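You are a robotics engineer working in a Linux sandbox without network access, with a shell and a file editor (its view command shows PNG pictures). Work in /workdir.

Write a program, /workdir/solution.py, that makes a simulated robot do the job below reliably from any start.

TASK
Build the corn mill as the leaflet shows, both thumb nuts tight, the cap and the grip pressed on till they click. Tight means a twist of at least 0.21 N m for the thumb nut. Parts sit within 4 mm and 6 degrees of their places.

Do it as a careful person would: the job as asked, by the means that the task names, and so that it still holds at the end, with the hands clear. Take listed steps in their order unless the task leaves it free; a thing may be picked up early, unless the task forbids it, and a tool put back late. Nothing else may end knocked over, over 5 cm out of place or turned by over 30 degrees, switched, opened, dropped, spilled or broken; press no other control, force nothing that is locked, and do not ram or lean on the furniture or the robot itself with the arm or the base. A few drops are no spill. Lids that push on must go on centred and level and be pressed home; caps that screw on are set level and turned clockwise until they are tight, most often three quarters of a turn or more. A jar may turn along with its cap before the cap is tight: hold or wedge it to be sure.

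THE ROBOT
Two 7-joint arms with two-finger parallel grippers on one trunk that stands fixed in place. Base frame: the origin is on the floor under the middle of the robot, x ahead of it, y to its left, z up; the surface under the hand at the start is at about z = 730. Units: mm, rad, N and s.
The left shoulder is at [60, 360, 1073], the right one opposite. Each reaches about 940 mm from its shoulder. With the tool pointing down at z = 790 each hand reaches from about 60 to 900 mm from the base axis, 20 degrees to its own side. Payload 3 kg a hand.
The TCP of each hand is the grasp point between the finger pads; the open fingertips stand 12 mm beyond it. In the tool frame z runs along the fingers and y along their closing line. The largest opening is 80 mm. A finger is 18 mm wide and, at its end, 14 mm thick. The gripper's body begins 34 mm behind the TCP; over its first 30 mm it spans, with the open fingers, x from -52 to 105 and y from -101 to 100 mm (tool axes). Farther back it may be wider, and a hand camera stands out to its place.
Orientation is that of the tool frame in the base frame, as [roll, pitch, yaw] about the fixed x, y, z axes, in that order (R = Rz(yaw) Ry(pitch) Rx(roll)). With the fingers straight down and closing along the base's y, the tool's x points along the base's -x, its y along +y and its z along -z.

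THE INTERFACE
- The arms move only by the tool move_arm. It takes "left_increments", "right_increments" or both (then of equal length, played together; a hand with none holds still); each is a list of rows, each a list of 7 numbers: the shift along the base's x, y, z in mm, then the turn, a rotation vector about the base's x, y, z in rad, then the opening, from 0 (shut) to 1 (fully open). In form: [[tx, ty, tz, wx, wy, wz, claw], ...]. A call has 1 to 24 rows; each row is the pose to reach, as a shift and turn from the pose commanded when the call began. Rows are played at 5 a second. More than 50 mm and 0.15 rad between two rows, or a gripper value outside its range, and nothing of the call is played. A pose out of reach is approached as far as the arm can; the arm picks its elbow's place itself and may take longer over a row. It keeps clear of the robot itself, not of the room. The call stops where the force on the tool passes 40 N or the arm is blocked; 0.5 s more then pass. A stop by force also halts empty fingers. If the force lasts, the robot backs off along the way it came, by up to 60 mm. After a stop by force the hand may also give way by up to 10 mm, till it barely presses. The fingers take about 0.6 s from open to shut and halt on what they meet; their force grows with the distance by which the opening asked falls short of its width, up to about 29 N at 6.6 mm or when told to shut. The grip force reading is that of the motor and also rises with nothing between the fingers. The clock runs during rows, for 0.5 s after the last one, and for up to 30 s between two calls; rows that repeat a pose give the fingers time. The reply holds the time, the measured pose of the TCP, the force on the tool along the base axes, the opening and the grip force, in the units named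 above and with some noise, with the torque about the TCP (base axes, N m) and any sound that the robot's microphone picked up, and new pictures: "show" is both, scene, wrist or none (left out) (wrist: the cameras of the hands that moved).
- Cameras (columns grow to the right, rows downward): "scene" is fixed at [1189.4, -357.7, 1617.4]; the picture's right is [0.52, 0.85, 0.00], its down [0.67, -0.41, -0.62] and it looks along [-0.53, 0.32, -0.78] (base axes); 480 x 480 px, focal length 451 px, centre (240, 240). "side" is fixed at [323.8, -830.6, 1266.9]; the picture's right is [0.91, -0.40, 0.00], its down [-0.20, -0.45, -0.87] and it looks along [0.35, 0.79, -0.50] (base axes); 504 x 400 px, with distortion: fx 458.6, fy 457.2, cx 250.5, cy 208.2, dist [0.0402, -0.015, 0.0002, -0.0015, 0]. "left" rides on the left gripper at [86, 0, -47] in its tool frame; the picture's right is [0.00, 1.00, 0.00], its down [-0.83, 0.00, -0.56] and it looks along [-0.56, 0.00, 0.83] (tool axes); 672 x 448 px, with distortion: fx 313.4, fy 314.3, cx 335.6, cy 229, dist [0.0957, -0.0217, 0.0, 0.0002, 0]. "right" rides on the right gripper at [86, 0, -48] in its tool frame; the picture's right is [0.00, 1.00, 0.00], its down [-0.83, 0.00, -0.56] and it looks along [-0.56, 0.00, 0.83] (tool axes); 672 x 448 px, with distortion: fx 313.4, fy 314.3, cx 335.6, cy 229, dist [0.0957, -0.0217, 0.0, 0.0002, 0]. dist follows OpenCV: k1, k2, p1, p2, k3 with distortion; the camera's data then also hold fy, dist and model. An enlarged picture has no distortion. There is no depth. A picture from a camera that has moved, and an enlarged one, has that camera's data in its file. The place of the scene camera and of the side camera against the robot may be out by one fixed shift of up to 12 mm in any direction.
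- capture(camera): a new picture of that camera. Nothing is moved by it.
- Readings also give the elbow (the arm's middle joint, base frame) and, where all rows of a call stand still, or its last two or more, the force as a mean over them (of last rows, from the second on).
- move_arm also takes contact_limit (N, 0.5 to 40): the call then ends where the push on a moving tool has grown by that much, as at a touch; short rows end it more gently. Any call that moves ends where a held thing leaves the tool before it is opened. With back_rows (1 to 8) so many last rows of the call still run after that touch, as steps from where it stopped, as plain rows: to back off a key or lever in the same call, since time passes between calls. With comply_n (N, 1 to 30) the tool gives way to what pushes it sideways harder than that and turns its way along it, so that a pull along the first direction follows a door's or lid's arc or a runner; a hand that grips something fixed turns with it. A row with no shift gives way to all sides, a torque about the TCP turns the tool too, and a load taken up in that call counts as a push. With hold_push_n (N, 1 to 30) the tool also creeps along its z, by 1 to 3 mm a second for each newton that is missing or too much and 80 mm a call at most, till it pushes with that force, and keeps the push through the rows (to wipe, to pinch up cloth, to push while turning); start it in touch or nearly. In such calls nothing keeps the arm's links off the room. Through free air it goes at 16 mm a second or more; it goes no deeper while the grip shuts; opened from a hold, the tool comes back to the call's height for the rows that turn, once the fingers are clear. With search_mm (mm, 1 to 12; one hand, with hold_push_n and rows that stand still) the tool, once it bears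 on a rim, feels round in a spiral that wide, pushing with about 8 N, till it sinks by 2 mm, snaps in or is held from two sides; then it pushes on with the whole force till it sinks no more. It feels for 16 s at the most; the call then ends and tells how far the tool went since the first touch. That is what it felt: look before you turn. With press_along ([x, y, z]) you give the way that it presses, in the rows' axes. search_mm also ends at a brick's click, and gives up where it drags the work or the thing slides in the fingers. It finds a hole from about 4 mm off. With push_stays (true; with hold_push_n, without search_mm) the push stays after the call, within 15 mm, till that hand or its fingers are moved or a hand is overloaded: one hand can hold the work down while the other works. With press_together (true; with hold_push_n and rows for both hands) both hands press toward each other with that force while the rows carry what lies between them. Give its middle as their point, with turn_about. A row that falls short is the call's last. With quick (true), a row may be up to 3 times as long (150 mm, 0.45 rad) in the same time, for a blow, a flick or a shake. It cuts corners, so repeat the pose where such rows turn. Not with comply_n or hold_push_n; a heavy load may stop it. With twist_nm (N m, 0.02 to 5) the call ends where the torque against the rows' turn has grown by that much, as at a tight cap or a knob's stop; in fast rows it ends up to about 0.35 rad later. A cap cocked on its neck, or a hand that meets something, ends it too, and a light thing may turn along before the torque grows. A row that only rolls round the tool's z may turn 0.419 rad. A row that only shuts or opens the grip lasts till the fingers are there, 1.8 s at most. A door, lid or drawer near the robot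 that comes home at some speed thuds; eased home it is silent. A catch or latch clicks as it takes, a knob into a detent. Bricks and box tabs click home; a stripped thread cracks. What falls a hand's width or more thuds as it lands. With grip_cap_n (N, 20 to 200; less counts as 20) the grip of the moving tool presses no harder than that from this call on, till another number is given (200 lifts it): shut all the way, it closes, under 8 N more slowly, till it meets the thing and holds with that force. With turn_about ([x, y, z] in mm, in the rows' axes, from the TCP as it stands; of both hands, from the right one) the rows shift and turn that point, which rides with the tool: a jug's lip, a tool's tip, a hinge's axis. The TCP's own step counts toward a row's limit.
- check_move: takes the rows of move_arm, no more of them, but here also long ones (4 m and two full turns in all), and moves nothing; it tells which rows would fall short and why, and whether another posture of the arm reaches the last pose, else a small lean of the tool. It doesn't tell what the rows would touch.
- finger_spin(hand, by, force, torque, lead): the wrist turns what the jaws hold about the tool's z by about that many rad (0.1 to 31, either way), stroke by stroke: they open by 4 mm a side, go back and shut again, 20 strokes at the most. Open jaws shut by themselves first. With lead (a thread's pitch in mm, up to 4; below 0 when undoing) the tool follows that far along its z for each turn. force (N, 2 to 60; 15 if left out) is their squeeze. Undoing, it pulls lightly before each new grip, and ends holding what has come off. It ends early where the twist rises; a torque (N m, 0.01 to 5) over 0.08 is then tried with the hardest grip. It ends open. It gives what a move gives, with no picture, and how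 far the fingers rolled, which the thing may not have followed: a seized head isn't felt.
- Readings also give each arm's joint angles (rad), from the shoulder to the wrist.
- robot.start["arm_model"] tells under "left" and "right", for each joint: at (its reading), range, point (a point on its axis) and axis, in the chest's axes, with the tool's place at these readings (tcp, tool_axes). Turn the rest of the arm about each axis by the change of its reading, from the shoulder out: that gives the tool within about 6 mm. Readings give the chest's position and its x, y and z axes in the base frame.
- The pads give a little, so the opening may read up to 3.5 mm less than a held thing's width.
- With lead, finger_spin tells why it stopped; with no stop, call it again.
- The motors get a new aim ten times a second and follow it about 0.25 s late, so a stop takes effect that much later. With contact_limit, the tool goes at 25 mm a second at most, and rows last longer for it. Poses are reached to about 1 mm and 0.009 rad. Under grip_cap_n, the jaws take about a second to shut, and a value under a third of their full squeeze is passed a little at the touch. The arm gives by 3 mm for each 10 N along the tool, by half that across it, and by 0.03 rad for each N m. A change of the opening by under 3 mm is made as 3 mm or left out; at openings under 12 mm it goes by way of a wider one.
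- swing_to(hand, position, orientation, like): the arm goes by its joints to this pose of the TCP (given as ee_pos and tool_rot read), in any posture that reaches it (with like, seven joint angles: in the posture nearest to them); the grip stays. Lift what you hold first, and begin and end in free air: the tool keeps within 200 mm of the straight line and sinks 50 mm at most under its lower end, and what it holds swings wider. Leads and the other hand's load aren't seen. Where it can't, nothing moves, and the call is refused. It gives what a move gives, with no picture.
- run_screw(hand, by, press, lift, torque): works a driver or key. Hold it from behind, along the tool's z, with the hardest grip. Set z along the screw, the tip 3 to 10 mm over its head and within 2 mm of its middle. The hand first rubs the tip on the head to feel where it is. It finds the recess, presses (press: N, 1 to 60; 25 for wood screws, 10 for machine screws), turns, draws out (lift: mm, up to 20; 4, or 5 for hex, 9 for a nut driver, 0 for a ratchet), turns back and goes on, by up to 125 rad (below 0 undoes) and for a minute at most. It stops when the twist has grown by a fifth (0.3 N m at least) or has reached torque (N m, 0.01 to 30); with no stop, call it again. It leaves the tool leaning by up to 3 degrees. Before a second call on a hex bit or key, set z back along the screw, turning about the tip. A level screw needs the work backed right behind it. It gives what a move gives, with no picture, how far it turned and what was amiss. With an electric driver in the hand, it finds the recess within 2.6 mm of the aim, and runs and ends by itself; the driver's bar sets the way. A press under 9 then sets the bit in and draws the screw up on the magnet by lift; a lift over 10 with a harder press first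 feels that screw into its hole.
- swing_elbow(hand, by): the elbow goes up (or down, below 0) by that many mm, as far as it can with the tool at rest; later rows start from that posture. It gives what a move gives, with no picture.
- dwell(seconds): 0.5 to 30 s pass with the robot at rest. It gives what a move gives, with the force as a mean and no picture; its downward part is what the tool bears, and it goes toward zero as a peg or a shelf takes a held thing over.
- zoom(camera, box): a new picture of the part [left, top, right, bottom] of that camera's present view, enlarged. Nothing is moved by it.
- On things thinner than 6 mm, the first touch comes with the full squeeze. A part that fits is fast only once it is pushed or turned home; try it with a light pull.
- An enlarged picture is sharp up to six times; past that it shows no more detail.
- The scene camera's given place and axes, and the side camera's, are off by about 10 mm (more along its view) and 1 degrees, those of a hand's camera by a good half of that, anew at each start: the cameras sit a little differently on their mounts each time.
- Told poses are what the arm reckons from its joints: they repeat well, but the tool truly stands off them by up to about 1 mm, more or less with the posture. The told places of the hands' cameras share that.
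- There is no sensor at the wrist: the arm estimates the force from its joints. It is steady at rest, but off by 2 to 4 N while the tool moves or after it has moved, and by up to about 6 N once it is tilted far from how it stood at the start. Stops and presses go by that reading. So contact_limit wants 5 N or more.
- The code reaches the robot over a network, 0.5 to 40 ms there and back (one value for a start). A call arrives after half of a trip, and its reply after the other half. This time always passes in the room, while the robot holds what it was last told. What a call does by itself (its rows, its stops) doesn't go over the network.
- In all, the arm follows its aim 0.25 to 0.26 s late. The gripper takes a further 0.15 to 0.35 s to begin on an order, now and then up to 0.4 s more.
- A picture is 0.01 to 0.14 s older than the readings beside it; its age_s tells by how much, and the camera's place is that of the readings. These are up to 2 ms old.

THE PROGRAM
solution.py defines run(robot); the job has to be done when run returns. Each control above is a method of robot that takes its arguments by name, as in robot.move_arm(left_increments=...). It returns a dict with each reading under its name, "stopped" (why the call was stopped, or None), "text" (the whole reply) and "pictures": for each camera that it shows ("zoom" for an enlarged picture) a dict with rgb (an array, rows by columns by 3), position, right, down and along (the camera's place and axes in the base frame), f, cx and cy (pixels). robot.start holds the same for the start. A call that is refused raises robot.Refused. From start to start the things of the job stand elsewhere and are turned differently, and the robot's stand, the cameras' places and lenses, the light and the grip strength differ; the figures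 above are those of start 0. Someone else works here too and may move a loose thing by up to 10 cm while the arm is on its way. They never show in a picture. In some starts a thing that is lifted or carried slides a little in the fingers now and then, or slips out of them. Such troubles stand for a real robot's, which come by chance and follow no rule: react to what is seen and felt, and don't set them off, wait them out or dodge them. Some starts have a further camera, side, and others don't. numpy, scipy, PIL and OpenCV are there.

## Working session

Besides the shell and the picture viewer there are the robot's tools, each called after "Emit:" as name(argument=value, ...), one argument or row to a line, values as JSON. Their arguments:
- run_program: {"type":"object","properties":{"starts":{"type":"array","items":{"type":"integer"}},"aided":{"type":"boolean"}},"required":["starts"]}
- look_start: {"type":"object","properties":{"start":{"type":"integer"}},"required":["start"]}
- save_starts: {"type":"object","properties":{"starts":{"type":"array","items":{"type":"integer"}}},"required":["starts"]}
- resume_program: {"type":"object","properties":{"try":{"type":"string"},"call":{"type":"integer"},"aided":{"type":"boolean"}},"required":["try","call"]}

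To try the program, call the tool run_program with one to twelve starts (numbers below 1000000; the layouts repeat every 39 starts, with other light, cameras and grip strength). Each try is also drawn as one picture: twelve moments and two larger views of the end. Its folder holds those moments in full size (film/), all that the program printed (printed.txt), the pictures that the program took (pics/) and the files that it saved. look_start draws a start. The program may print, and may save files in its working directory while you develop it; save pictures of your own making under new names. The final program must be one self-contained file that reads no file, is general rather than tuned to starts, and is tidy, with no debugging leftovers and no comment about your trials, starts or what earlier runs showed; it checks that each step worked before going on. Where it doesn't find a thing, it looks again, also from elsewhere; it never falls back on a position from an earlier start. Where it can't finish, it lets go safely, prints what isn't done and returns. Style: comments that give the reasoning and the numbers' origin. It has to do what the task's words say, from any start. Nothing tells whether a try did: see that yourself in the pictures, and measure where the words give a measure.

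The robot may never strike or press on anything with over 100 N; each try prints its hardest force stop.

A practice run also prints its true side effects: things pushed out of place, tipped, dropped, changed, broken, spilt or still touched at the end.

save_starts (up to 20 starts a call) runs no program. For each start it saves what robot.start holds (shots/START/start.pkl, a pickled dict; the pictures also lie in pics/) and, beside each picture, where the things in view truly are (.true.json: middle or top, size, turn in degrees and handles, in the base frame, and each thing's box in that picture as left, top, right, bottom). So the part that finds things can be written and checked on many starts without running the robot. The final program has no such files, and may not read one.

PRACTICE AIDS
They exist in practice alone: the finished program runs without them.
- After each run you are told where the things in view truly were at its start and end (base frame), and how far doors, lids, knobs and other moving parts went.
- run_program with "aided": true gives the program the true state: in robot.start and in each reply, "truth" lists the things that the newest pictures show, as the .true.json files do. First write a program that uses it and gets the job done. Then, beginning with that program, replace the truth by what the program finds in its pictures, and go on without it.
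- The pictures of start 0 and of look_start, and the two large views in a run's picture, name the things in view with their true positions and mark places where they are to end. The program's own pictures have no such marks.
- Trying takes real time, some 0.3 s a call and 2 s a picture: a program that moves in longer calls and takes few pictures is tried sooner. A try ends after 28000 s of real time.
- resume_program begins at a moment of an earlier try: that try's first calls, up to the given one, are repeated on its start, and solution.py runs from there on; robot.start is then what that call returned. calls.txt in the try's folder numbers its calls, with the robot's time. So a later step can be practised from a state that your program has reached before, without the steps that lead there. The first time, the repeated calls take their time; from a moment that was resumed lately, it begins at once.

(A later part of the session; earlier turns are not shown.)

```bash
cd /workdir && sed -n 278,412p src/i_build.py
```

```text
    def pick(self, plan):
        """Takes a part. Returns False, with empty fingers, if it lies otherwise than the plan assumed."""
        world, name, arm = self.world, plan.name, plan.arm
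        self.last_plan, (grasp, _, width, arm.opening, _) = plan, plan.grasp
        self.travel(arm, self.sighting(name, plan.pick, plan.pick @ grasp))
        self.look_at_loose(arm, name)
        part = nearest_spin(name, world.poses[name], plan.pick)
        tool = part @ grasp
        change = inv(plan.pick @ grasp) @ tool
        if np.linalg.norm(change[:3, 3]) > 8 or np.linalg.norm(rotvec(change[:3, :3])) > 0.08:
            return False
        if arm.move(backed(tool, 30), tool, contact_limit=10, rest=1) and np.linalg.norm(arm.p - tool[:3, 3]) > 2.5:
            raise Trouble(f"the hand met something on its way to the {name}")
        self.settle(arm, tool)
        arm.set_opening(0)
        if not max(width - 4.5, 0.5) < arm.gap < width + 2.5:
            raise Trouble(f"the fingers closed to {arm.gap:.1f} mm on the {name}")
        self.last_plan = plan._replace(pick=part)
        del world.poses[name]
        arm.held, arm.hold, arm.held_width = name, inv(grasp), arm.gap
        if arm.move(shifted(arm.T, 35 * UP), contact_limit=25):  # no part weighs more than 10 N
            world.poses[name], arm.held = part, None
            raise Trouble(f"the {name} is stuck")
        return True

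    def release(self, arm):
        """Opens the fingers and draws the hand up till its camera sees the part."""
        name, T = arm.held, arm.T @ arm.hold
        self.world.poses[name], arm.held = T, None
        arm.set_opening(arm.gap + SPARE)
        self.go(arm, shifted(arm.T, UP * np.linalg.norm((self.sighting(name, T, arm.T) - arm.T)[:3, 3])), step=25.0, rest=1)

    def set_down(self, arm, spot):
        """Lets the held part down at a place till it touches, and lets go."""
        name = arm.held
        self.travel(arm, shifted(spot, 25 * UP) @ inv(arm.hold))
        with contextlib.suppress(Trouble):  # unseen, it is put down by touch alone
            self.look_in_hand(arm)
        tool = nearest_spin(name, spot, arm.T @ arm.hold) @ inv(arm.hold)
        self.go(arm, shifted(tool, 12 * UP), rest=1)
        arm.move(shifted(tool, -4 * UP), contact_limit=TOUCH)
        self.release(arm)

    def plan_in_turn(self, name, T):
        """The plan for a part at T as it will be when the parts before it are in the mill."""
        later = copy.copy(self.world)
        later.poses = dict(later.poses, **{part: self.seat(part) for part in itertools.takewhile(name.__ne__, STEPS)})
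        return Planner(later, self.arms, margin=4.0).plan(name, T, self.goal(name))

    def plan_aside(self, name):
        """The plan that lays a part where it can be built in from, or at least nearer to upright."""
        T, second = self.world.poses[name], None
        spots = list(self.planner.spots(name))
        for (_, settled), plan in zip(spots, self.planner.plans(name, T, [spot for spot, _ in spots])):
            if plan and self.plan_in_turn(name, settled):
                return plan
            if plan and tilt(settled) < tilt(T) + 5:
                second = second or plan
        return second

    def plan_room(self, name):
        """The plan that lays a part aside, or else its nearest neighbour, which may be what blocks it."""
        world = self.world
        loose = [other for other in world.poses if other not in (name, "shaft", *world.built)]
        gaps = world.room(apply(world.poses[name], shape_of(name).hull), [(shape_of(other), world.poses[other]) for other in loose])
        near = [other for gap, other in sorted(zip(gaps.min(1), loose)) if gap < 60]
        return next(filter(None, map(self.plan_aside, [name, *near])), None)

    def lay_aside(self, plan):
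        if self.pick(plan):
            self.set_down(plan.arm, plan.place)
            if tilt(plan.place) > 6:
                self.inspect(plan.name)

    def make_reachable(self, name):
        """Lays a part aside while there is room, if the growing mill would get in the hand's way."""
        for _ in range(5):
            T = self.world.poses.get(name)
            if T is None or np.linalg.norm((T - self.world.poses["base"])[:2, 3]) > 280 or self.plan_in_turn(name, T):
                return
            plan = self.plan_room(name)
            if plan:
                self.lay_aside(plan)
            else:
                self.inspect(name)

    def fetch(self, name):
        """Takes a part for the mill, by way of other places if it has to be turned first. Returns the plan."""
        if name not in self.world.poses:
            raise Trouble(f"the {name} is not found")
        look = tilt(self.world.poses[name]) > 6
        for _ in range(7):
            if look:
                self.inspect(name)
            before = self.world.poses[name]
            plan = self.planner.plan(name, before, self.goal(name))
            if plan and self.pick(plan):
                return plan
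            aside = not plan and self.plan_room(name)
            if aside:
                self.lay_aside(aside)
            elif look and not plan:
                break
            look = not (plan or aside) or tilt(self.world.poses[name]) > tilt(before) + 30
        raise Trouble(f"there is no way to take the {name}")

    # Putting it in

    def receiver(self, name):
        """The shape and the pose of what takes a part."""
        onto = STEPS[name].onto
        foot = shifted(self.seat(name), -UP * STEPS[name].home)
        return SHAPES[onto], self.world.poses.get(onto, foot)

    def lookout(self, arm, tool):
        """The free pose near tool from which the camera sees most of the receiver, past the held part."""
        onto, best = STEPS[arm.held].onto, (-1.0, tool)
        shape, T = self.receiver(arm.held)
        if leaning(tool) > 0.45:  # a camera that looks from the side cannot tell how far off a thing is
            tool = arm.upright(tool)
        # The bridge hides both posts unless it is turned across them.
        for x, y, turn in itertools.product((0, -25, -50), (0, -45, 45), (-0.6, 0.6) if onto == "posts" else (0,)):
            P = shifted(turned(tool, rot_z(turn), tool[:3, 3]), tool[:3, :3] @ (x, y, 0) * (1, 1, 0))
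            P = self.planner.clear(arm, P)
            merit = share_shown(arm.lens_at(P), shape, T, self.hiding(arm, onto, "base", tool=P))
            merit *= 1 - np.linalg.norm(P[:3, 3] - tool[:3, 3]) / 350
            if merit > best[0] and arm.solve(P) is not None:
                best = (merit, P)
        return best[1]

    def look_at_mill(self, arm):
        """Measures the base, then the receiver. Returns the pose in which the held part meets it."""
        world, name = self.world, arm.held
        onto = STEPS[name].onto
```

```bash
cd /workdir && cat src/a_head.py src/c_parts.py src/e_fit.py
```

```text
import collections
import contextlib
import copy
import functools
import itertools
import re

import cv2
import numpy as np
from scipy import ndimage
from scipy.optimize import least_squares
from scipy.spatial.transform import Rotation

# ----------------------------------------------------------------------------------------------
# Poses: 4 x 4 matrices in the base frame, in mm
# ----------------------------------------------------------------------------------------------

UP = np.array([0.0, 0.0, 1.0])
DOWN = np.diag([-1.0, 1.0, -1.0])  # the tool's axes with the fingers down, camera toward the robot


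def unit(v):
    v = np.asarray(v, float)
    return v / np.maximum(np.linalg.norm(v, axis=-1, keepdims=True), 1e-12)


def rot(vector):
    return cv2.Rodrigues(np.asarray(vector, float))[0]


def rotvec(R):
    return Rotation.from_matrix(R).as_rotvec()


def rot_z(angle):
    return rot(UP * angle)


def rot_between(a, b):
    """The smallest rotation that takes direction a to direction b."""
    a, b = unit(a), unit(b)
    axis = np.cross(a, b)
    if np.linalg.norm(axis) < 1e-9 and a @ b < 0:
        axis = np.cross(a, [0.6, 0.8, 0.0]) * 1e-9
    return rot(unit(axis) * np.arctan2(np.linalg.norm(axis), a @ b))


def wrap(angle, period=2 * np.pi):
    return (angle + period / 2) % period - period / 2


def pose(p=(0, 0, 0), R=np.eye(3)):
    T = np.eye(4)
    T[:3, :3], T[:3, 3] = R, p
    return T


def inv(T):
    return pose(-T[:3, :3].T @ T[:3, 3], T[:3, :3].T)


def apply(T, points):
    return np.asarray(points, float) @ T[:3, :3].T + T[:3, 3]


def shifted(T, by):
    return pose(T[:3, 3] + by, T[:3, :3])


def turned(T, R, about):
    """A pose rotated about a point."""
    return pose(about, R) @ pose(-np.asarray(about, float)) @ T


def heading(T):
    """The direction of a pose's x axis about the vertical."""
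    return np.arctan2(T[1, 0], T[0, 0])


def tilt(T):
    """The angle between a pose's z axis and the vertical, in degrees."""
    return np.degrees(np.arccos(np.clip(T[2, 2], -1, 1)))


def tool_axes(yaw, lean=(0, 0, 0)):
    """Fingers down, turned by yaw about the vertical, then leaned by a level rotation vector."""
    return rot(lean) @ rot_z(yaw) @ DOWN


def yaw_and_lean(R):
    lean = rot_between(-UP, R[:, 2])
    level = lean.T @ R @ DOWN
    return np.arctan2(level[1, 0], level[0, 0]), rotvec(lean)


# ----------------------------------------------------------------------------------------------
# The parts and the hand, in mm. The sizes were measured in enlarged, calibrated pictures.
# ----------------------------------------------------------------------------------------------

def bore_mouth(radius, z, at):
    """The mouth of a hole in a box: an edge to look for, with no body."""
    return Lathe("green", [(radius, z), (radius + 0.01, z, 0)], at)


def post(x):
    return [Lathe("green", [(0, 18), (10.9, 18, 0), (8, 140), (0, 140)], (x, 0)),
            Lathe("steel", [(0, 140), (4, 140), (4, 161, 0), (3, 162), (0, 162)], (x, 0))]


STUD_X, STUD_TOP, PIN_X = 108.0, 162.0, 64.0
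PEG = [Lathe("green", [(0, 18), (21.9, 18), (21.9, 37, 0), (19.9, 40), (0, 40)]),
       Lathe("steel", [(0, 40), (12, 40, 0), (12, 49, 0), (9.5, 52), (0, 52)])]

SHAPES = {
    # The plate is 18 mm thick; its rounded edge shows 2 mm lower.
    "base": Shape(Box("green", (-124.8, 124.8), (-59.7, 59.7), (0, 16)), *PEG, *post(-STUD_X), *post(STUD_X)),
    "peg": Shape(*PEG), "post": Shape(*post(0)), "posts": Shape(*post(-STUD_X), *post(STUD_X)),
    "pan": Shape(Lathe("steel", [(22.6, 0), (82, 0), (82, 34), (79, 34), (79, 4), (22.6, 4)])),
    "bed": Shape(Lathe("stone", [(12.6, 0), (55, 0), (55, 22), (13, 22, 0), (6.6, 22, 0), (6.6, 12, 0), (12.6, 12, 0)]),
                 Lathe("brass", [(6.6, 22, 0), (13, 22), (13, 42), (6.6, 42)])),
    "runner": Shape(Lathe("stone", [(13.8, 0), (55, 0), (55, 22), (21.8, 22, 0), (21.8, 12, 0), (13.8, 12)]),
                    Lathe("green", [(21.8, 22, 0), (27, 22), (27, 42), (21.8, 42)])),
    "hopper": Shape(Lathe("steel", [(29.5, 0), (31.5, 0, 0), (31.5, 17, 0), (64, 44), (64, 50), (62.4, 50),
                                    (62.4, 44.1), (29.5, 17.9)])),
    # The shaft's worm, from 40 to 80 mm, has no plain outline and is left out.
    "shaft": Shape(Lathe("steel", [(0, 0), (4.5, 0), (6, 1.5, 0), (6, 40, 0), (0, 40)]),
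                   Lathe("steel", [(0, 80), (6, 80, 0), (6, 139.5, 0), (4.5, 141), (0, 141)])),
    "bridge": Shape(Box("green", (-124, 124), (-16, 16), (0, 10)), bore_mouth(10.6, 10, (0, 0)),
                    bore_mouth(4.7, 10, (-STUD_X, 0)), bore_mouth(4.7, 10, (STUD_X, 0))),
    "nut": Shape(Lathe("brass", [(4.3, 0), (8, 0), (8, 5), (14.5, 5), (14.5, 16), (4.3, 16)])),
    "bush": Shape(Lathe("red", [(6.5, 0), (10, 0), (10, 9), (15.5, 9), (15.5, 19), (6.5, 19)])),
    "crank": Shape(Lathe("green", [(6.3, 0), (14.5, 0), (14.5, 20), (6.3, 20)]),
                   Box("green", (12, 73.8), (-8.7, 8.7), (2, 11.3)),
                   Lathe("steel", [(0, 12), (5, 12), (5, 38.5, 0), (3.5, 40), (0, 40)], (PIN_X, 0))),
    "cap": Shape(Lathe("black", [(6.3, 0), (12, 0), (12, 16), (10, 18), (0, 18), (0, 10), (6.3, 10, 0)])),
    "grip": Shape(Lathe("wood", [(5.3, 0), (12, 0), (12, 40, 0), (10, 42), (0, 42), (0, 29), (5.3, 29, 0)])),
}
BOARD = Shape(Box("cream", (-170, 170), (-440, 440), (-12, 0)))
TABLE_Z, BOARD_Z = 730.0, 742.0
RESTS = 8.0  # the height of the two bars on the board on which the bridge lies
COUNTER_Z = 1030.0  # the counter to the right of the table, with what stands on it
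TABLE_HALF = 545.0  # from the middle of the board to the wall on the left and to the table's right edge

# The shaft's socket on the board, with the foot of the shaft as its origin.
SOCKET = Shape(Lathe("cream", [(7, 0, 0), (14, 0), (14, 26), (7, 26)]))

# One finger with its pad's face at y = 0, a little oversize: the part of a picture that it covers.
FINGER = Shape(Box("black", (-10.5, 10.5), (-1, 16), (-12, 13.5)), Box("steel", (-12, 12), (0, 34), (-40, -8)))
# For clearances: a finger at its true size; the hand's body, its camera, the box at its back, the wrist.
FINGER_POINTS = np.vstack([Box("", (-9, 9), (0, 14), (-8, 12)).surface(6, rim=True),
                           Box("", (-10, 10), (8, 28), (-34, -14)).surface(8, rim=True)])
HAND = Shape(Box("", (-24, 24), (-102, 102), (-150, -34)), Box("", (24, 106), (-18, 18), (-100, -43)),
             Box("", (-53, -24), (-20, 20), (-85, -40)),
             Lathe("", [(0, -290), (52, -290), (47, -150), (47, -100), (30, -60), (0, -60)]))
HAND_POINTS = np.vstack([box.surface(10, rim=True) for box in HAND.solids[:3]] + [HAND.solids[3].surface(16)])


# Qualities of a fit in an enlarged picture: a right one has 0.7 to 0.99, a wrong one mostly under 0.4.
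SEEN, GOOD = 0.45, 0.85


def visible(view, points, things):
    keep = view.shows(view.project(points)) & ((points - view.eye) @ view.T[:3, 2] > 20)
    keep[keep] = ~hidden(things, view.eye, points[keep])
    return keep


def model_edges(view, shape, T, others):
    """The visible edge points of a shape: in its own frame, as pixels, and their normals there."""
    local, tangents = shape.edges(apply(inv(T), view.eye))
    keep = visible(view, apply(T, local), [(shape, T), *others])
    local, tangents = local[keep], tangents[keep]
    pixels = view.project(apply(T, local))
    along = unit(view.project(apply(T, local + 0.1 * tangents)) - pixels)
    return local, pixels, along[:, ::-1] * [-1, 1]


def share_shown(view, shape, T, others):
    """The share of a shape's edges that a camera sees; the shape itself hides about half of them."""
    return len(model_edges(view, shape, T, others)[0]) / len(shape.edges(apply(inv(T), view.eye))[0])


def nearest_edges(view, pixels, normals, reach):
    """Looks across each model edge, up to reach pixels either way. Returns the offset of the
    best step in colour there and its weight, from 0 (none) to 1 (a clear step)."""
    pitch = max(0.5, reach / 14)
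    span = max(1, round(1.3 / pitch))
    count = int(reach / pitch) + span + 2
    offsets = np.arange(-count, count + 1) * pitch
    across = pixels[:, None] + offsets[:, None] * normals[:, None]
    along = normals[:, None, ::-1] * [-1, 1]
    profile = sum(sample(view.smooth, across + k * along) for k in (-3, -1.5, 0, 1.5, 3)) / 5
    step = np.linalg.norm(profile[:, 2 * span:] - profile[:, :-2 * span], axis=2)
    # Divided by the brightness, an edge is as strong in shade as in light.
    contrast = (step / (profile[:, span:-span].mean(2) + 25))[:, 1:-1]
    offsets = offsets[span + 1:-span - 1]
    peak = (step[:, 1:-1] >= step[:, :-2]) & (step[:, 1:-1] > step[:, 2:])
    weight = np.clip((contrast - 0.03) / 0.1, 0, 1) * peak
    merit = weight * np.sqrt(np.minimum(contrast, 0.4)) * np.exp(-1.2 * (offsets / reach) ** 2)
    rows, best = np.arange(len(step)), merit.argmax(1)
    before, top, after = (step[rows, best + k] for k in range(3))
    fine = np.clip(0.5 * (before - after) / np.minimum(before - 2 * top + after, -1e-6), -0.5, 0.5)
    return offsets[best] + fine * pitch, weight[rows, best]


def fit(shape, T, views, others=(), reach=3.0, spread=(5, 5, 5, 0.2, 0.2, 0.2), axes=np.eye(3), pivot=None,
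        remount=False):
    """Moves a shape from T till its edges lie on those of the pictures, looking first reach mm far
    and then ever nearer. Spread tells how far it is likely to be from T, along and about the axes
    (mm, rad) through the pivot, a point of the shape. With remount, the mount of the camera that
    took the views is corrected as well."""
    prior, mount = T, views[0].mount
    pivot = shape.middle if pivot is None else pivot
    weigh = np.kron(np.eye(2), axes) / spread
    stiffness = np.zeros((12, 12))
    stiffness[:6, :6] = weigh @ weigh.T
    stiffness[6:, 6:] = np.diag(1 / np.square([2, 2, 2, 0.003, 0.003, 0.003]))  # what calibrate leaves open
    size = 12 if remount else 6
    for reach in np.geomspace(reach, 0.4, 5).repeat(2):
        middle, back = apply(T, pivot), inv(views[0].mount) @ mount
        H = stiffness.copy()
        g = stiffness @ np.r_[apply(prior, pivot) - middle, rotvec(prior[:3, :3] @ T[:3, :3].T),
                              back[:3, 3], rotvec(back[:3, :3])]
        for view in views:
            local, pixels, normals = model_edges(view, shape, T, others)
            if len(local) < 6:
                continue
            scale, points, R = view.scale(apply(T, shape.middle)), apply(T, local), view.T[:3, :3]
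            within = max(reach * scale, 2.5)
            offsets, weights = nearest_edges(view, pixels, normals, within)
            shift = np.stack([((view.project(points + e) - pixels) * normals).sum(1) * 10 for e in np.eye(3) / 10], 1)
            J = np.c_[shift, np.cross(points - middle, shift), -shift @ R, -np.cross(points - view.eye, shift) @ R]
            # Errors of neighbouring points go together, so a picture counts as 60 points at the most.
            weights = weights / (1 + (2.5 * offsets / within) ** 2) ** 2
            weights = weights * min(1, 60 / len(local)) / (0.5 + 0.1 * scale) ** 2
            H += J.T @ (J * weights[:, None])
            g += J.T @ (weights * offsets)
        step = np.linalg.solve(H[:size, :size], g[:size])
        T = shifted(turned(T, rot(step[3:6]), middle), step[:3])
        for view in views if remount else ():
            view.set_mount(view.mount @ pose(step[6:9], rot(step[9:])))
    return T


def quality(shape, T, views, others=()):
    """From 0 to 1: the share of the expected edges that is there, times that of the expected paint."""
    edges, paints = [], {colour: [] for colour in PAINTS}
    for view in views:
        local, pixels, normals = model_edges(view, shape, T, others)
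        if len(local) < 6:
            continue
        tolerance = 1.0 + 0.2 * view.scale(apply(T, shape.middle))
        offsets, weights = nearest_edges(view, pixels, normals, 2 * tolerance)
        edges.extend(np.sqrt(weights) * np.exp(-0.5 * (offsets / tolerance) ** 2))
        skin = apply(T, shape.skin)
        seen = visible(view, skin, [(shape, T), *others])
        for colour in PAINTS:
            chosen = seen & (shape.skin_colour == colour)
            if chosen.any():
                paints[colour].extend(view.paint(colour, view.project(skin[chosen])[None])[0])
    if len(edges) < 15:
        return 0.0
    return np.mean(edges) * min([1.0] + [np.mean(shares) + 0.2 for shares in paints.values() if len(shares) > 8])


def best_fit(shape, starts, views, others, enough=GOOD, **options):
    """Fits a shape from one start after the other till it fits well. Returns the best pose and its quality."""
    best = (None, -1.0)
    for T in starts:
        T = fit(shape, T, views, others, **options)
        best = max(best, (T, quality(shape, T, views, others)), key=lambda pair: pair[1])
        if best[1] > enough:
            break
    return best


def square(half, step):
    """Level shifts on a grid."""
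    ticks = np.arange(-(half // step), half // step + 1) * step
    return np.array([(x, y, 0.0) for x in ticks for y in ticks])


def slide(shape, T, views, others, shifts):
    """Tries a shape at each of the shifts. Returns the pose whose edges show best, and that score."""
    total, count = np.zeros(len(shifts)), np.zeros(len(shifts))
    for view in views:
        local, _, normals = model_edges(view, shape, T, others)
        if len(local) < 6:
            continue
        thin = len(local) // 70 + 1
        pixels = view.project(apply(T, local[::thin]) + shifts[:, None])
        xx, xy, yy = np.moveaxis(sample(view.tensor, pixels), -1, 0)
        nx, ny = normals[::thin].T
        across = np.maximum(xx * nx * nx + 2 * xy * nx * ny + yy * ny * ny, 0)
        # An edge is a change across the expected line and none along it; texture has both.
        strength = np.clip((np.sqrt(across) - np.sqrt(np.maximum(xx + yy - across, 0))) / 0.04, 0, 1)
        shown = view.shows(pixels)
        total += (strength * shown).sum(1)
        count += shown.sum(1)
    score = total / (count + 30)
    return shifted(T, shifts[score.argmax()]), score.max()
```

```bash
cd /workdir && cat src/f_arm.py src/g_world.py
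```

```text
# ----------------------------------------------------------------------------------------------
# The arms
# ----------------------------------------------------------------------------------------------

class Trouble(Exception):
    """A step went otherwise than planned and has to be begun again."""


class Arm:
    def __init__(self, robot, side):
        self.robot, self.side = robot, side
        self.sign = 1 if side == "left" else -1
        start, model = robot.start, robot.start["arm_model"][side]
        chest = pose(start["chest position"], np.array(start["chest axes"], float).T)
        self.points = apply(chest, model["point"])
        self.axes = unit(model["axis"]) @ chest[:3, :3].T
        self.q_model, self.limits = np.array(model["at"]), np.array(model["range"])
        self.tool_model = chest @ pose(model["tcp"], np.array(model["tool_axes"], float).T)
        self.shoulder = self.points[0]
        self.home = pose((580, self.sign * 330, 1080), DOWN)  # high up; nearer in, the elbow would swing back and out
        self.mount, self.white = np.eye(4), None  # of the hand camera; both come from the survey
        self.held = self.hold = None  # the name of the part in the fingers and its pose in the tool frame
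        self.held_width, self.clicks = 0.0, 0
        self.read(start)
        self.opening = min(self.gap, 80.0)
        self.lens = self.view(start["pictures"][side])

    def read(self, reply):
        side = self.side
        self.T = pose(reply[side + "_ee_pos"], Rotation.from_euler("xyz", reply[side + "_tool_rot"]).as_matrix())
        self.p = self.T[:3, 3]
        self.q = np.array(reply[side + "_joint angles"])
        self.gap, self.squeeze = reply[side + "_finger_gap"], reply[side + "_gripper_force"]
        self.clicks += bool(re.search("heard:.*(snap|click)", reply.get("text", "")))
        if self.held and (self.gap < 0.4 * self.held_width or "left the tool" in (reply["stopped"] or "")):
            name, self.held = self.held, None
            raise Trouble(f"the {name} slipped out of the fingers")
        return reply

    # Kinematics

    def forward(self, q):
        """The tool's pose, and a point and the direction of each joint's axis."""
        T, points, axes = np.eye(4), [], []
        for point, axis, turn in zip(self.points, self.axes, q - self.q_model):
            points.append(apply(T, point))
            axes.append(T[:3, :3] @ axis)
            R = rot(axis * turn)
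            T = T @ pose(point - R @ point, R)
        return T @ self.tool_model, np.array(points), np.array(axes)

    def azimuth(self, p):
        return np.arctan2(p[1] - self.shoulder[1], p[0] - self.shoulder[0])

    def middle_yaw(self, p):
        """The tool's yaw at a place with the last joint in the middle of its range."""
        return self.azimuth(p) + self.sign * self.limits[6].mean()

    def wrist_yaw(self, yaw, p, within=np.pi):
        """Yaw unwrapped into the last joint's range."""
        return self.middle_yaw(p) + np.clip(wrap(yaw - self.middle_yaw(p)), -within, within)

    def upright(self, T):
        """A tool pose without its lean, and with the last joint well off its limits."""
        return pose(T[:3, 3], tool_axes(self.wrist_yaw(yaw_and_lean(T[:3, :3])[0], T[:3, 3], 2.5)))

    def within_reach(self, T):
        """A tool pose, drawn in toward the shoulder if the arm would be stretched there. By the arm's model, the
        wrist is 207 mm behind the TCP, 88 mm beside the tool's axis, and 719 mm from the shoulder at the most."""
        wrist = apply(T, (0, 0, -207)) - self.shoulder
        wrist -= 88 * unit(wrist - (wrist @ T[:3, 2]) * T[:3, 2])
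        beyond = np.hypot(*wrist[:2]) - np.sqrt(max(716 ** 2 - wrist[2] ** 2, 0))
        return shifted(T, -unit(wrist * (1, 1, 0)) * max(beyond, 0))

    def solve(self, T):
        """Joint angles for a tool pose with the elbow up and all joints off their limits, or None."""
        p = T[:3, 3]
        yaw = self.wrist_yaw(yaw_and_lean(T[:3, :3])[0], p)
        q = np.array([-self.sign * self.azimuth(p), 0.5, 0, 1.7, 0, 0.95, self.sign * (yaw - self.azimuth(p))])
        for _ in range(25):
            # The third joint stays at zero, which keeps the elbow in the arm's own plane.
            q, error = self.approach(q, T, [0, 1, 3, 4, 5, 6])
            if error < 2e-3:
                inside = (q > self.limits[:, 0] + 0.2) & (q < self.limits[:, 1] - 0.2)
                return q if inside.all() and q[3] > 0.55 else None  # the arm is straight at 0.47
        return None

    def approach(self, q, T, free):
        """The least change of the free joints that brings the tool nearer to T, and how far off it was."""
        now, points, axes = self.forward(q)
        error = np.r_[(T[:3, 3] - now[:3, 3]) / 300, rotvec(T[:3, :3] @ now[:3, :3].T)]
        J = np.c_[np.cross(axes, now[:3, 3] - points) / 300, axes].T[:, free]
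        q = q.copy()
        q[free] += np.clip(J.T @ np.linalg.solve(J @ J.T + 3e-4 * np.eye(6), error), -0.4, 0.4)
        return q, np.linalg.norm(error)

    def postures(self, poses):
        """The joint angles that the arm will have along a path. It always takes the least joint
        motion, so its elbow drifts sideways when the wrist turns."""
        q = self.q
        for T in poses:
            for _ in range(2):
                q, _ = self.approach(q, T, list(range(7)))
            yield q

    def elbow_offset(self, q):
        """How far the elbow is out of the vertical plane through the shoulder and the wrist."""
        joints = self.forward(q)[1] - self.shoulder
        return abs(joints[3] @ unit(np.cross(UP, joints[4])))

    # Motion

    def send(self, rows, **options):
        """Plays rows of (shift, turn, opening in mm). Returns the reply."""
        rows = [[float(v) for v in (*shift, *turn, opening / 80)] for shift, turn, opening in rows]
        return self.read(self.robot.move_arm(**{self.side + "_increments": rows}, **options))

    def play(self, poses, **options):
        """Plays tool poses as rows. They count from the measured pose, so repeating a move corrects it."""
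        return self.send([(T[:3, 3] - self.p, rotvec(T[:3, :3] @ self.T[:3, :3].T), self.opening) for T in poses], **options)

    def path(self, *goals, step=45.0):
        """Poses through the goals in straight lines; the wrist turns the way that its range allows."""
        poses, p0, (yaw0, lean0) = [], self.p, yaw_and_lean(self.T[:3, :3])
        by_joint = self.azimuth(p0) + self.sign * self.q[6]
        yaw0 = by_joint + wrap(yaw0 - by_joint)
        for T in goals:
            p1, (yaw1, lean1) = T[:3, 3], yaw_and_lean(T[:3, :3])
            slight = abs(wrap(yaw1 - yaw0)) < 0.4 and abs(self.azimuth(p1) - self.azimuth(p0)) < 0.25
            yaw1 = yaw0 + wrap(yaw1 - yaw0) if slight else self.wrist_yaw(yaw1, p1)
            turn = np.hypot(yaw1 - yaw0, np.linalg.norm(lean1 - lean0)) + 0.5 * abs(yaw1 - yaw0) * np.linalg.norm(lean1)
            count = int(max(np.linalg.norm(p1 - p0) / step, turn / 0.13) + 0.999)
            poses += [pose(p0 + k / count * (p1 - p0), tool_axes(yaw0 + k / count * (yaw1 - yaw0), lean0 + k / count * (lean1 - lean0)))
                      for k in range(1, count + 1)]
            p0, yaw0, lean0 = p1, yaw1, lean1
        return poses or [goals[-1]]

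    def move(self, *goals, step=45.0, rest=0, **options):
        """Goes through the goals and rests there for so many rows; returns why it stopped, or None."""
        poses = self.path(*goals, step=step)
        for first in range(0, len(poses), 18):
            batch = self.path(*poses[first:first + 18], step=48.0)[:22]
            reply = self.play(batch + batch[-1:] * rest * (first + 18 >= len(poses)), **options)
            if reply["stopped"]:
                return reply["stopped"]
            missed = inv(self.T) @ batch[-1]
            if np.linalg.norm(missed[:3, 3]) > 20 or np.linalg.norm(rotvec(missed[:3, :3])) > 0.15:
                return f"the {self.side} arm falls short"
        return None

    def roll(self, angle, opening, sink=0.0, **options):
        """Opens or shuts the fingers, sinks, and turns the upright tool on the spot; returns why it stopped, or None.
        These rows count from the commanded pose: corrections would pile up while the fingers hold something fixed."""
        self.opening, count = opening, int(abs(angle) / 0.41) + 1  # a row that only rolls may turn 0.419 rad
        rows = [(0 * UP, 0 * UP, opening)] + [(-sink * UP, angle * k / count * UP, opening) for k in range(not sink, count + 1)]
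        return self.send(rows, **options)["stopped"]

    def straighten(self):
        """Brings the elbow back into the arm's own plane. Raising it does that with the tool at rest, but
        not while the upper arm stands upright or leans back; then the arm goes by its joints."""
        angles, q = Rotation.from_matrix(self.T[:3, :3]).as_euler("xyz"), self.solve(self.T)
        with contextlib.suppress(self.robot.Refused):
            if q is not None and self.q[1] < 0.35:
                self.read(self.robot.swing_to(hand=self.side, position=self.p.tolist(), orientation=angles.tolist(), like=q.tolist()))
                return
        self.read(self.robot.swing_elbow(hand=self.side, by=150))

    def set_opening(self, opening, **options):
        self.opening = float(np.clip(opening, 0, 80))
        return self.play([self.T], **options)

    # Pictures

    def view(self, picture):
        return View(picture, self.mount, self.white, self.gap)

    def lens_at(self, T):
        """The camera as it would stand with the tool at T, for working out what it sees."""
        self.lens.told, self.lens.gap = T @ CAMERA, self.gap
        self.lens.set_mount(self.mount)
        return self.lens

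    def capture(self):
        return self.view(self.robot.capture(camera=self.side)["pictures"][self.side])

    def zoom(self, points, margin=0.0):
        """An enlarged picture that holds the points, with a margin in mm round them."""
        lens = self.lens_at(self.T)
        pixels = lens.project(np.asarray(points, float))
        pixels = np.clip(pixels, 0, lens.size)
        half = (pixels.max(0) - pixels.min(0)) / 2 + margin * lens.scale(np.mean(points, axis=0))
        half = np.clip((half / lens.size).max(), 1 / 12, 0.499) * lens.size  # sharp up to six times
        middle = np.clip((pixels.max(0) + pixels.min(0)) / 2, half + 0.01, lens.size - half - 0.01)
        box = [float(v) for v in (*(middle - half), *(middle + half))]
        return self.view(self.robot.zoom(camera=self.side, box=box)["pictures"]["zoom"])


# ----------------------------------------------------------------------------------------------
# The work place: finding things on it
# ----------------------------------------------------------------------------------------------

LEAFLET_WIDTH, LEAFLET_LENGTH = 420.0, 300.0
FLAT = (5, 5, 2, 1e-3, 1e-3, 0.2)  # the spread of a pose that stands level
SMALL = ("nut", "bush", "cap", "grip")
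SURE = 0.55  # a fit in the survey's pictures, which are coarse, that ends the search
# Bare steel parts that have fallen over: their tilt, and the headings to try.
LYING = {"shaft": (np.pi / 2, np.radians(range(0, 180, 5))), "hopper": (0.93, np.radians(range(0, 360, 15)))}
# The paint to look for, and the height at which it shows over the part's foot.
MARKS = {"base": ("green", 14), "bridge": ("green", 16), "runner": ("green", 34), "bed": ("stone", 18),
         "bush": ("red", 6), "crank": ("green", 10), "nut": ("brass", 8), "grip": ("wood", 12), "cap": ("black", 8)}


def kind(name):
    return name.rstrip("12")


def shape_of(name):
    return SHAPES[kind(name)]


def bearing(name, T):
    """The direction about the vertical in which a part points, or a round one leans."""
    return np.arctan2(T[1, 2], T[0, 2]) if shape_of(name).round else heading(T)


def tipped_to(name, T, degrees):
    """The pose with another tilt, in the same direction."""
    return turned(T, rot(unit(np.cross(UP, T[:3, 2])) * np.radians(degrees - tilt(T))), apply(T, shape_of(name).middle))


def is_reversed(name, T, view):
    """The cap, the grip and the shaft have nearly the same outline end for end. Tells whether the
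    picture shows the dark bore, or the worm, at the other end than the pose has it."""
    shape = shape_of(name)
    sight = unit(apply(inv(T), view.eye) - shape.middle)
    if name in ("cap", "grip") and abs(sight[2]) > 0.4:
        t, z = np.linspace(0, 2 * np.pi, 24), 2 * shape.middle[2] * (sight[2] > 0)
        rings = apply(T, [np.c_[r * np.cos(t), r * np.sin(t), 0 * t + z] for r in (3.0, 8.3)])
        inner, outer = np.median(sample(view.smooth, view.project(rings)).mean(2), axis=1)
        return (inner < 0.75 * outer) == (sight[2] > 0)
    if name == "shaft" and tilt(T) > 45:
        across = unit(np.cross(sight, UP))
        lines = apply(T, [np.outer(np.arange(42, 99.5, 0.5), UP) + side * across for side in range(-8, 9, 2)])
        rough = abs(np.diff(sample(view.smooth, view.project(lines)).mean(2), axis=1))
        return rough[:, -34:].mean() > rough[:, :34].mean()
    return False


def fit_leaflet(places):
    """The leaflet as a slab: the plane, leaning back, that holds most of the matched features."""
    places = places[(places[:, 2] > BOARD_Z + 25) & (places[:, 2] < 1020) & (places[:, 0] > 700)]
    best, chance = [], np.random.default_rng(0)
    for _ in range(400 if len(places) > 20 else 0):
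        a, b, c = places[chance.choice(len(places), 3, replace=False)]
        normal = unit(np.cross(b - a, c - a))
        near = places[abs((places - a) @ normal) < 3]
        if 0.2 < abs(normal[2]) < 0.8 and len(near) > len(best):
            best = near
    if len(best) < 20:
        return None
    middle = best.mean(0)
    normal = np.linalg.svd(best - middle, full_matrices=False)[2][2]
    normal *= np.sign(normal[2])
    level = unit(np.cross(UP, normal))
    rising = np.cross(normal, level)
    T = pose(middle - rising * (middle[2] - TABLE_Z) / rising[2], np.c_[level, rising, normal])
    # Only a part of its width may have been seen: the slab covers every place that it can then have.
    low, high = np.percentile((best - middle) @ level, (1, 99))
    sides = min(low, high + 15 - LEAFLET_WIDTH), max(high, low - 15 + LEAFLET_WIDTH)
    return Shape(Box("paper", sides, (0, LEAFLET_LENGTH), (-260, 0))), T  # solid to the back, with its stand


class World:
    """The last known poses of the board, the leaflet and the parts."""

    def __init__(self):
        self.board = None
        self.fixtures = []  # (shape, pose) of the leaflet and the shaft's socket
        self.poses = {}
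        self.built = ["base"]
        self.absent = []  # (name, place) where a close look did not find a part

    def things(self, *but):
        return [(shape_of(name), T) for name, T in self.poses.items() if name not in but] + self.fixtures

    def move_mill(self, T):
        """Puts the base at T, and with it all that is built."""
        change = T @ np.linalg.inv(self.poses["base"])  # exact, or rounding errors would grow with each move
        for name in self.built:
            self.poses[name] = change @ self.poses[name]

    def ground(self, points, margin=0.0):
        """The height of the board, less a margin along its edges, or the table under the points."""
        if self.board is None:
            return np.full(len(points), BOARD_Z)
        over = (abs(apply(inv(self.board), points)[:, :2]) < BOARD.solids[0].high[:2] - margin).all(1)
        return np.where(over, BOARD_Z, TABLE_Z)

    @staticmethod
    def room(points, things, within=100.0):
        """The distances of the points from each of the things, as far as these are near enough to matter."""
        distances = np.full((len(things), len(points)), 200.0)
        squares = (points ** 2).sum(1)
        for row, (shape, T) in zip(distances, things):
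            middle = apply(T, shape.middle)
            near = squares - 2 * points @ middle + middle @ middle < (shape.radius + within) ** 2
            if near.any():
                row[near] = shape.distance((points[near] - T[:3, 3]) @ T[:3, :3])
        return distances

    def resting(self, shape, R, xy, level=None):
        """The pose of a shape that is let down over a place till it touches the ground, or a level."""
        T = pose(np.r_[xy[:2], 0] - R @ shape.middle, R)
        points = apply(T, shape.hull)
        return shifted(T, UP * ((level or self.ground(points)) - points[:, 2]).max())

    def level(self, name):
        """The height of what bears a part, or None where that is the ground."""
        points = apply(self.poses[name], shape_of(name).hull)
        return points[:, 2].min() if (points[:, 2] - self.ground(points)).min() > 6 else None

    def grounded(self, name, T, eye):
        """A pose measured in one picture, mended by what the ground allows: a part on it stands exactly
        upright or lies exactly level, and one that seems sunk into it is really nearer to the camera."""
        for degrees, within in ((0, 4), (90, 6), (180, 6)):
            if abs(tilt(T) - degrees) < within and name != "shaft":  # which leans in its socket
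                T = tipped_to(name, T, degrees)
        points, sight = apply(T, shape_of(name).hull), unit(eye - T[:3, 3])
        rise = np.clip((self.ground(points, 5.0) - points[:, 2]).max() - 0.5, 0, 10)
        if name == "bridge" and abs(T[2, 3] - BOARD_Z - RESTS) < 3.5 and tilt(T) < 1:
            rise = BOARD_Z + RESTS - T[2, 3]
        return shifted(T, sight / max(sight[2], 0.5) * rise)

    def patches(self, name, views, count):
        """The places, seen from above, that look most like a part's painted outline: (xy, heading)."""
        shape, (colour, height) = shape_of(name), MARKS[kind(name)]
        x, y = np.meshgrid(np.arange(280, 1040, 2.0), np.arange(-640, 720, 2.0), indexing="ij")
        grid = np.stack([x, y, 0 * x + BOARD_Z + height], -1)
        total, seen = np.zeros(x.shape), np.zeros(x.shape)
        for view in views:
            pixels = view.project(grid)
            shown = view.shows(pixels, view.free & view.uncovered(self.things(name)))
            total += view.paint(colour, pixels) * shown
            seen += shown
        painted = (total / (seen + 0.3)).astype(np.float32)
        if self.board is not None:
            painted *= abs(y - self.board[1, 3]) < TABLE_HALF
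        half, scores = int(shape.radius / 2) + 7, []
        headings = [0.0] if shape.round else np.arange(0, 2 * np.pi if name == "crank" else np.pi, np.pi / 24)
        for turn in headings:
            inner = np.zeros((2 * half + 1,) * 2, np.uint8)
            for solid in shape.solids:
                outline = ((solid.hull - shape.middle) @ rot_z(turn).T)[:, 1::-1] / 2 + half
                if solid.colour == colour:
                    cv2.fillConvexPoly(inner, cv2.convexHull(np.round(outline).astype(np.int32)), 1)
            outer = cv2.dilate(inner, np.ones((13, 13))) - cv2.dilate(inner, np.ones((5, 5)))
            scores.append(cv2.filter2D(painted, -1, inner / inner.sum() - 0.7 * outer / outer.sum()))
        best, turns = np.max(scores, axis=0), np.argmax(scores, axis=0)
        peaks = np.argwhere((best == ndimage.maximum_filter(best, 15)) & (best > max(0.1, 0.4 * best.max())))
        peaks = sorted(map(tuple, peaks), key=lambda cell: -best[cell])[:count]
        return [(grid[cell][:2], headings[turns[cell]]) for cell in peaks]

    def outlines(self, name, views, count, lying=False):
        """The places where the edges of a bare steel part, which has no paint to go by, show best."""
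        shape, others, found = shape_of(name), self.things(name), []
        for x, y in itertools.product(range(-240, 241, 120), range(-480, 481, 120)):
            xy = apply(self.board, (x, y, 0))
            shifts = square(60, 3.0)
            shifts = shifts[self.room(xy + shifts + 8 * UP, others).min(0) > shape.hull[:, 0].max() / 2]
            if lying:
                angle, turns = LYING[name]
                starts = [self.resting(shape, rot_z(turn) @ rot((0, angle, 0)), xy) for turn in turns]
            else:
                leans = [np.zeros(3)]
                if name == "hopper":  # it may hang over an edge of the board, and then leans outward
                    leans += [0.33 * np.cross(UP, out) for out in np.r_[np.eye(3)[:2], -np.eye(3)[:2]]
                              if abs(out[:2] @ (x, y) - abs(out[:2]) @ BOARD.solids[0].high[:2]) < 90]
                starts = [pose(np.r_[xy[:2], BOARD_Z + shape.middle[2] - 9 * np.linalg.norm(lean)], rot(lean))
                          @ pose(-shape.middle) for lean in leans]
            found += [slide(shape, T, views, others, shifts) for T in starts if len(shifts)]
        found.sort(key=lambda pair: -pair[1])
        return [(apply(T, shape.middle)[:2], bearing(name, T)) for T, _ in found[:count]]

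    @staticmethod
    def attitudes(name, turn):
        """The ways in which a part may lie, in groups, the usual first."""
        def tipped(angle, count):
            return [rot(rot_z(turn + 2 * np.pi * k / count)[:, 1] * angle) @ rot_z(turn) for k in range(count)]
        # Over the length of the base or the bridge, the paint's rough heading is too far out for the edges to be found.
        yield [rot_z(turn + off) for off in (np.arange(-4, 5) * 0.035 if name in ("base", "bridge") else [0])]
        if name not in ("base", "shaft"):
            yield tipped(0.28, 8)
        if kind(name) in SMALL:
            yield tipped(np.pi / 2, 16) + tipped(0.95, 12)
            yield tipped(np.pi, 1)
        elif name == "crank":
            yield [rot_z(turn + off) @ rot((side, 0, 0)) for side in (np.pi / 2, -np.pi / 2) for off in (-0.15, 0, 0.15)]
        elif name in LYING:
            yield tipped(LYING[name][0], 1)

    def lie(self, name, views, enough, xy, turn, level=None):
        """The pose of a loose part near a place that fits the pictures best, and its quality."""
        shape, others, best = shape_of(name), self.things(name), (None, -1.0)
        shifts = square(9, 1.5) if level is None else square(30, 2.0)
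        for group in self.attitudes(name, turn):
            starts = [self.resting(shape, R, xy, level) for R in group]
            if name == "bridge":
                starts += [shifted(T, RESTS * UP) for T in starts]
            starts = sorted((slide(shape, T, views, others, shifts) for T in starts), key=lambda pair: -pair[1])
            spread = FLAT if abs(group[0][2, 2]) > 0.99 and name != "shaft" else (5, 5, 3, 0.2, 0.2, 0.2)
            found = best_fit(shape, [T for T, _ in starts[:4]], views, others, reach=4.0, spread=spread)
            # A tilted pose has more freedom to fit, so it has to fit clearly better.
            best = found if found[1] > best[1] + 0.04 else best
            if best[1] > enough:
                break
        return best

    def places(self, name, views, in_mill):
        """Where a part may be, the likeliest first. in_mill lists poses in which it may have stuck there."""
        yield from (self.patches if kind(name) in MARKS else self.outlines)(name, views, 3)
        yield from ((apply(T, shape_of(name).middle), heading(T), T[2, 3]) for T in in_mill)
        if name in LYING:
            yield from self.outlines(name, views, 3, lying=True)

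    def in_view(self, name, T, views):
        """From 0 to 1: how far the pictures can tell of a part at T. Two clear views of it make 1."""
        return min(sum(share_shown(view, shape_of(name), T, self.things(name)) for view in views), 1.0)

    def find(self, name, views, in_mill=()):
        """Looks for a loose part anywhere in the pictures and notes its pose. Returns the fit's quality."""
        best = (None, 0.0)
        for place in self.places(name, views, in_mill):
            T, seen = self.lie(name, views, SURE, *place)
            doubts = sum(kind(other) == kind(name) and np.linalg.norm(at - T[:3, 3]) < 15 for other, at in self.absent)
            best = max(best, (T, seen * self.in_view(name, T, views) * 0.8 ** doubts), key=lambda pair: pair[1])
            if best[1] > SURE:
                break
        T, seen = best
        if seen > 0.25:  # from so far off, heights are good to about 4 mm only
            sunk = self.ground(T[None, :3, 3])[0] - T[2, 3]
            self.poses[name] = shifted(T, UP * max(sunk, 0) * (tilt(T) < 4))
        return seen

    def confirm(self, name, views):
        """Forgets a loose part if the pictures show its place without it."""
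        shape, T = shape_of(name), self.poses[name]
        if self.in_view(name, T, views) == 1:
            if best_fit(shape, [T], views, self.things(name), spread=(2, 2, 1, 0.02, 0.02, 0.03))[1] < SURE:
                del self.poses[name]

    def follow_mill(self, views):
        """Finds the mill again within 11 cm and 30 degrees of its last place. Returns the fit's quality."""
        shape, old, found = SHAPES["base"], self.poses["base"], []
        for turn in np.radians(np.arange(-30, 31, 5)):
            self.move_mill(old @ pose(R=rot_z(turn)))
            found.append(slide(shape, self.poses["base"], views, self.things("base"), square(111, 3.0)))
        self.move_mill(max(found, key=lambda pair: pair[1])[0])
        T, seen = best_fit(shape, [self.poses["base"]], views, self.things("base"), reach=4.0, spread=(5, 5, 0.3, 1e-4, 1e-4, 0.1))
        self.move_mill(T if seen > 0.35 else old)
        return seen

    def find_board(self, views):
        """The board lies square to the robot or nearly, with the mill base near its middle."""
        T = pose(np.r_[self.poses["base"][:2, 3], BOARD_Z])
        T, _ = slide(BOARD, T, views, self.things(), square(120, 3.0))
        self.board = fit(BOARD, T, views, self.things(), reach=8.0, spread=(20, 20, 1, 1e-3, 1e-3, 0.1))
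```

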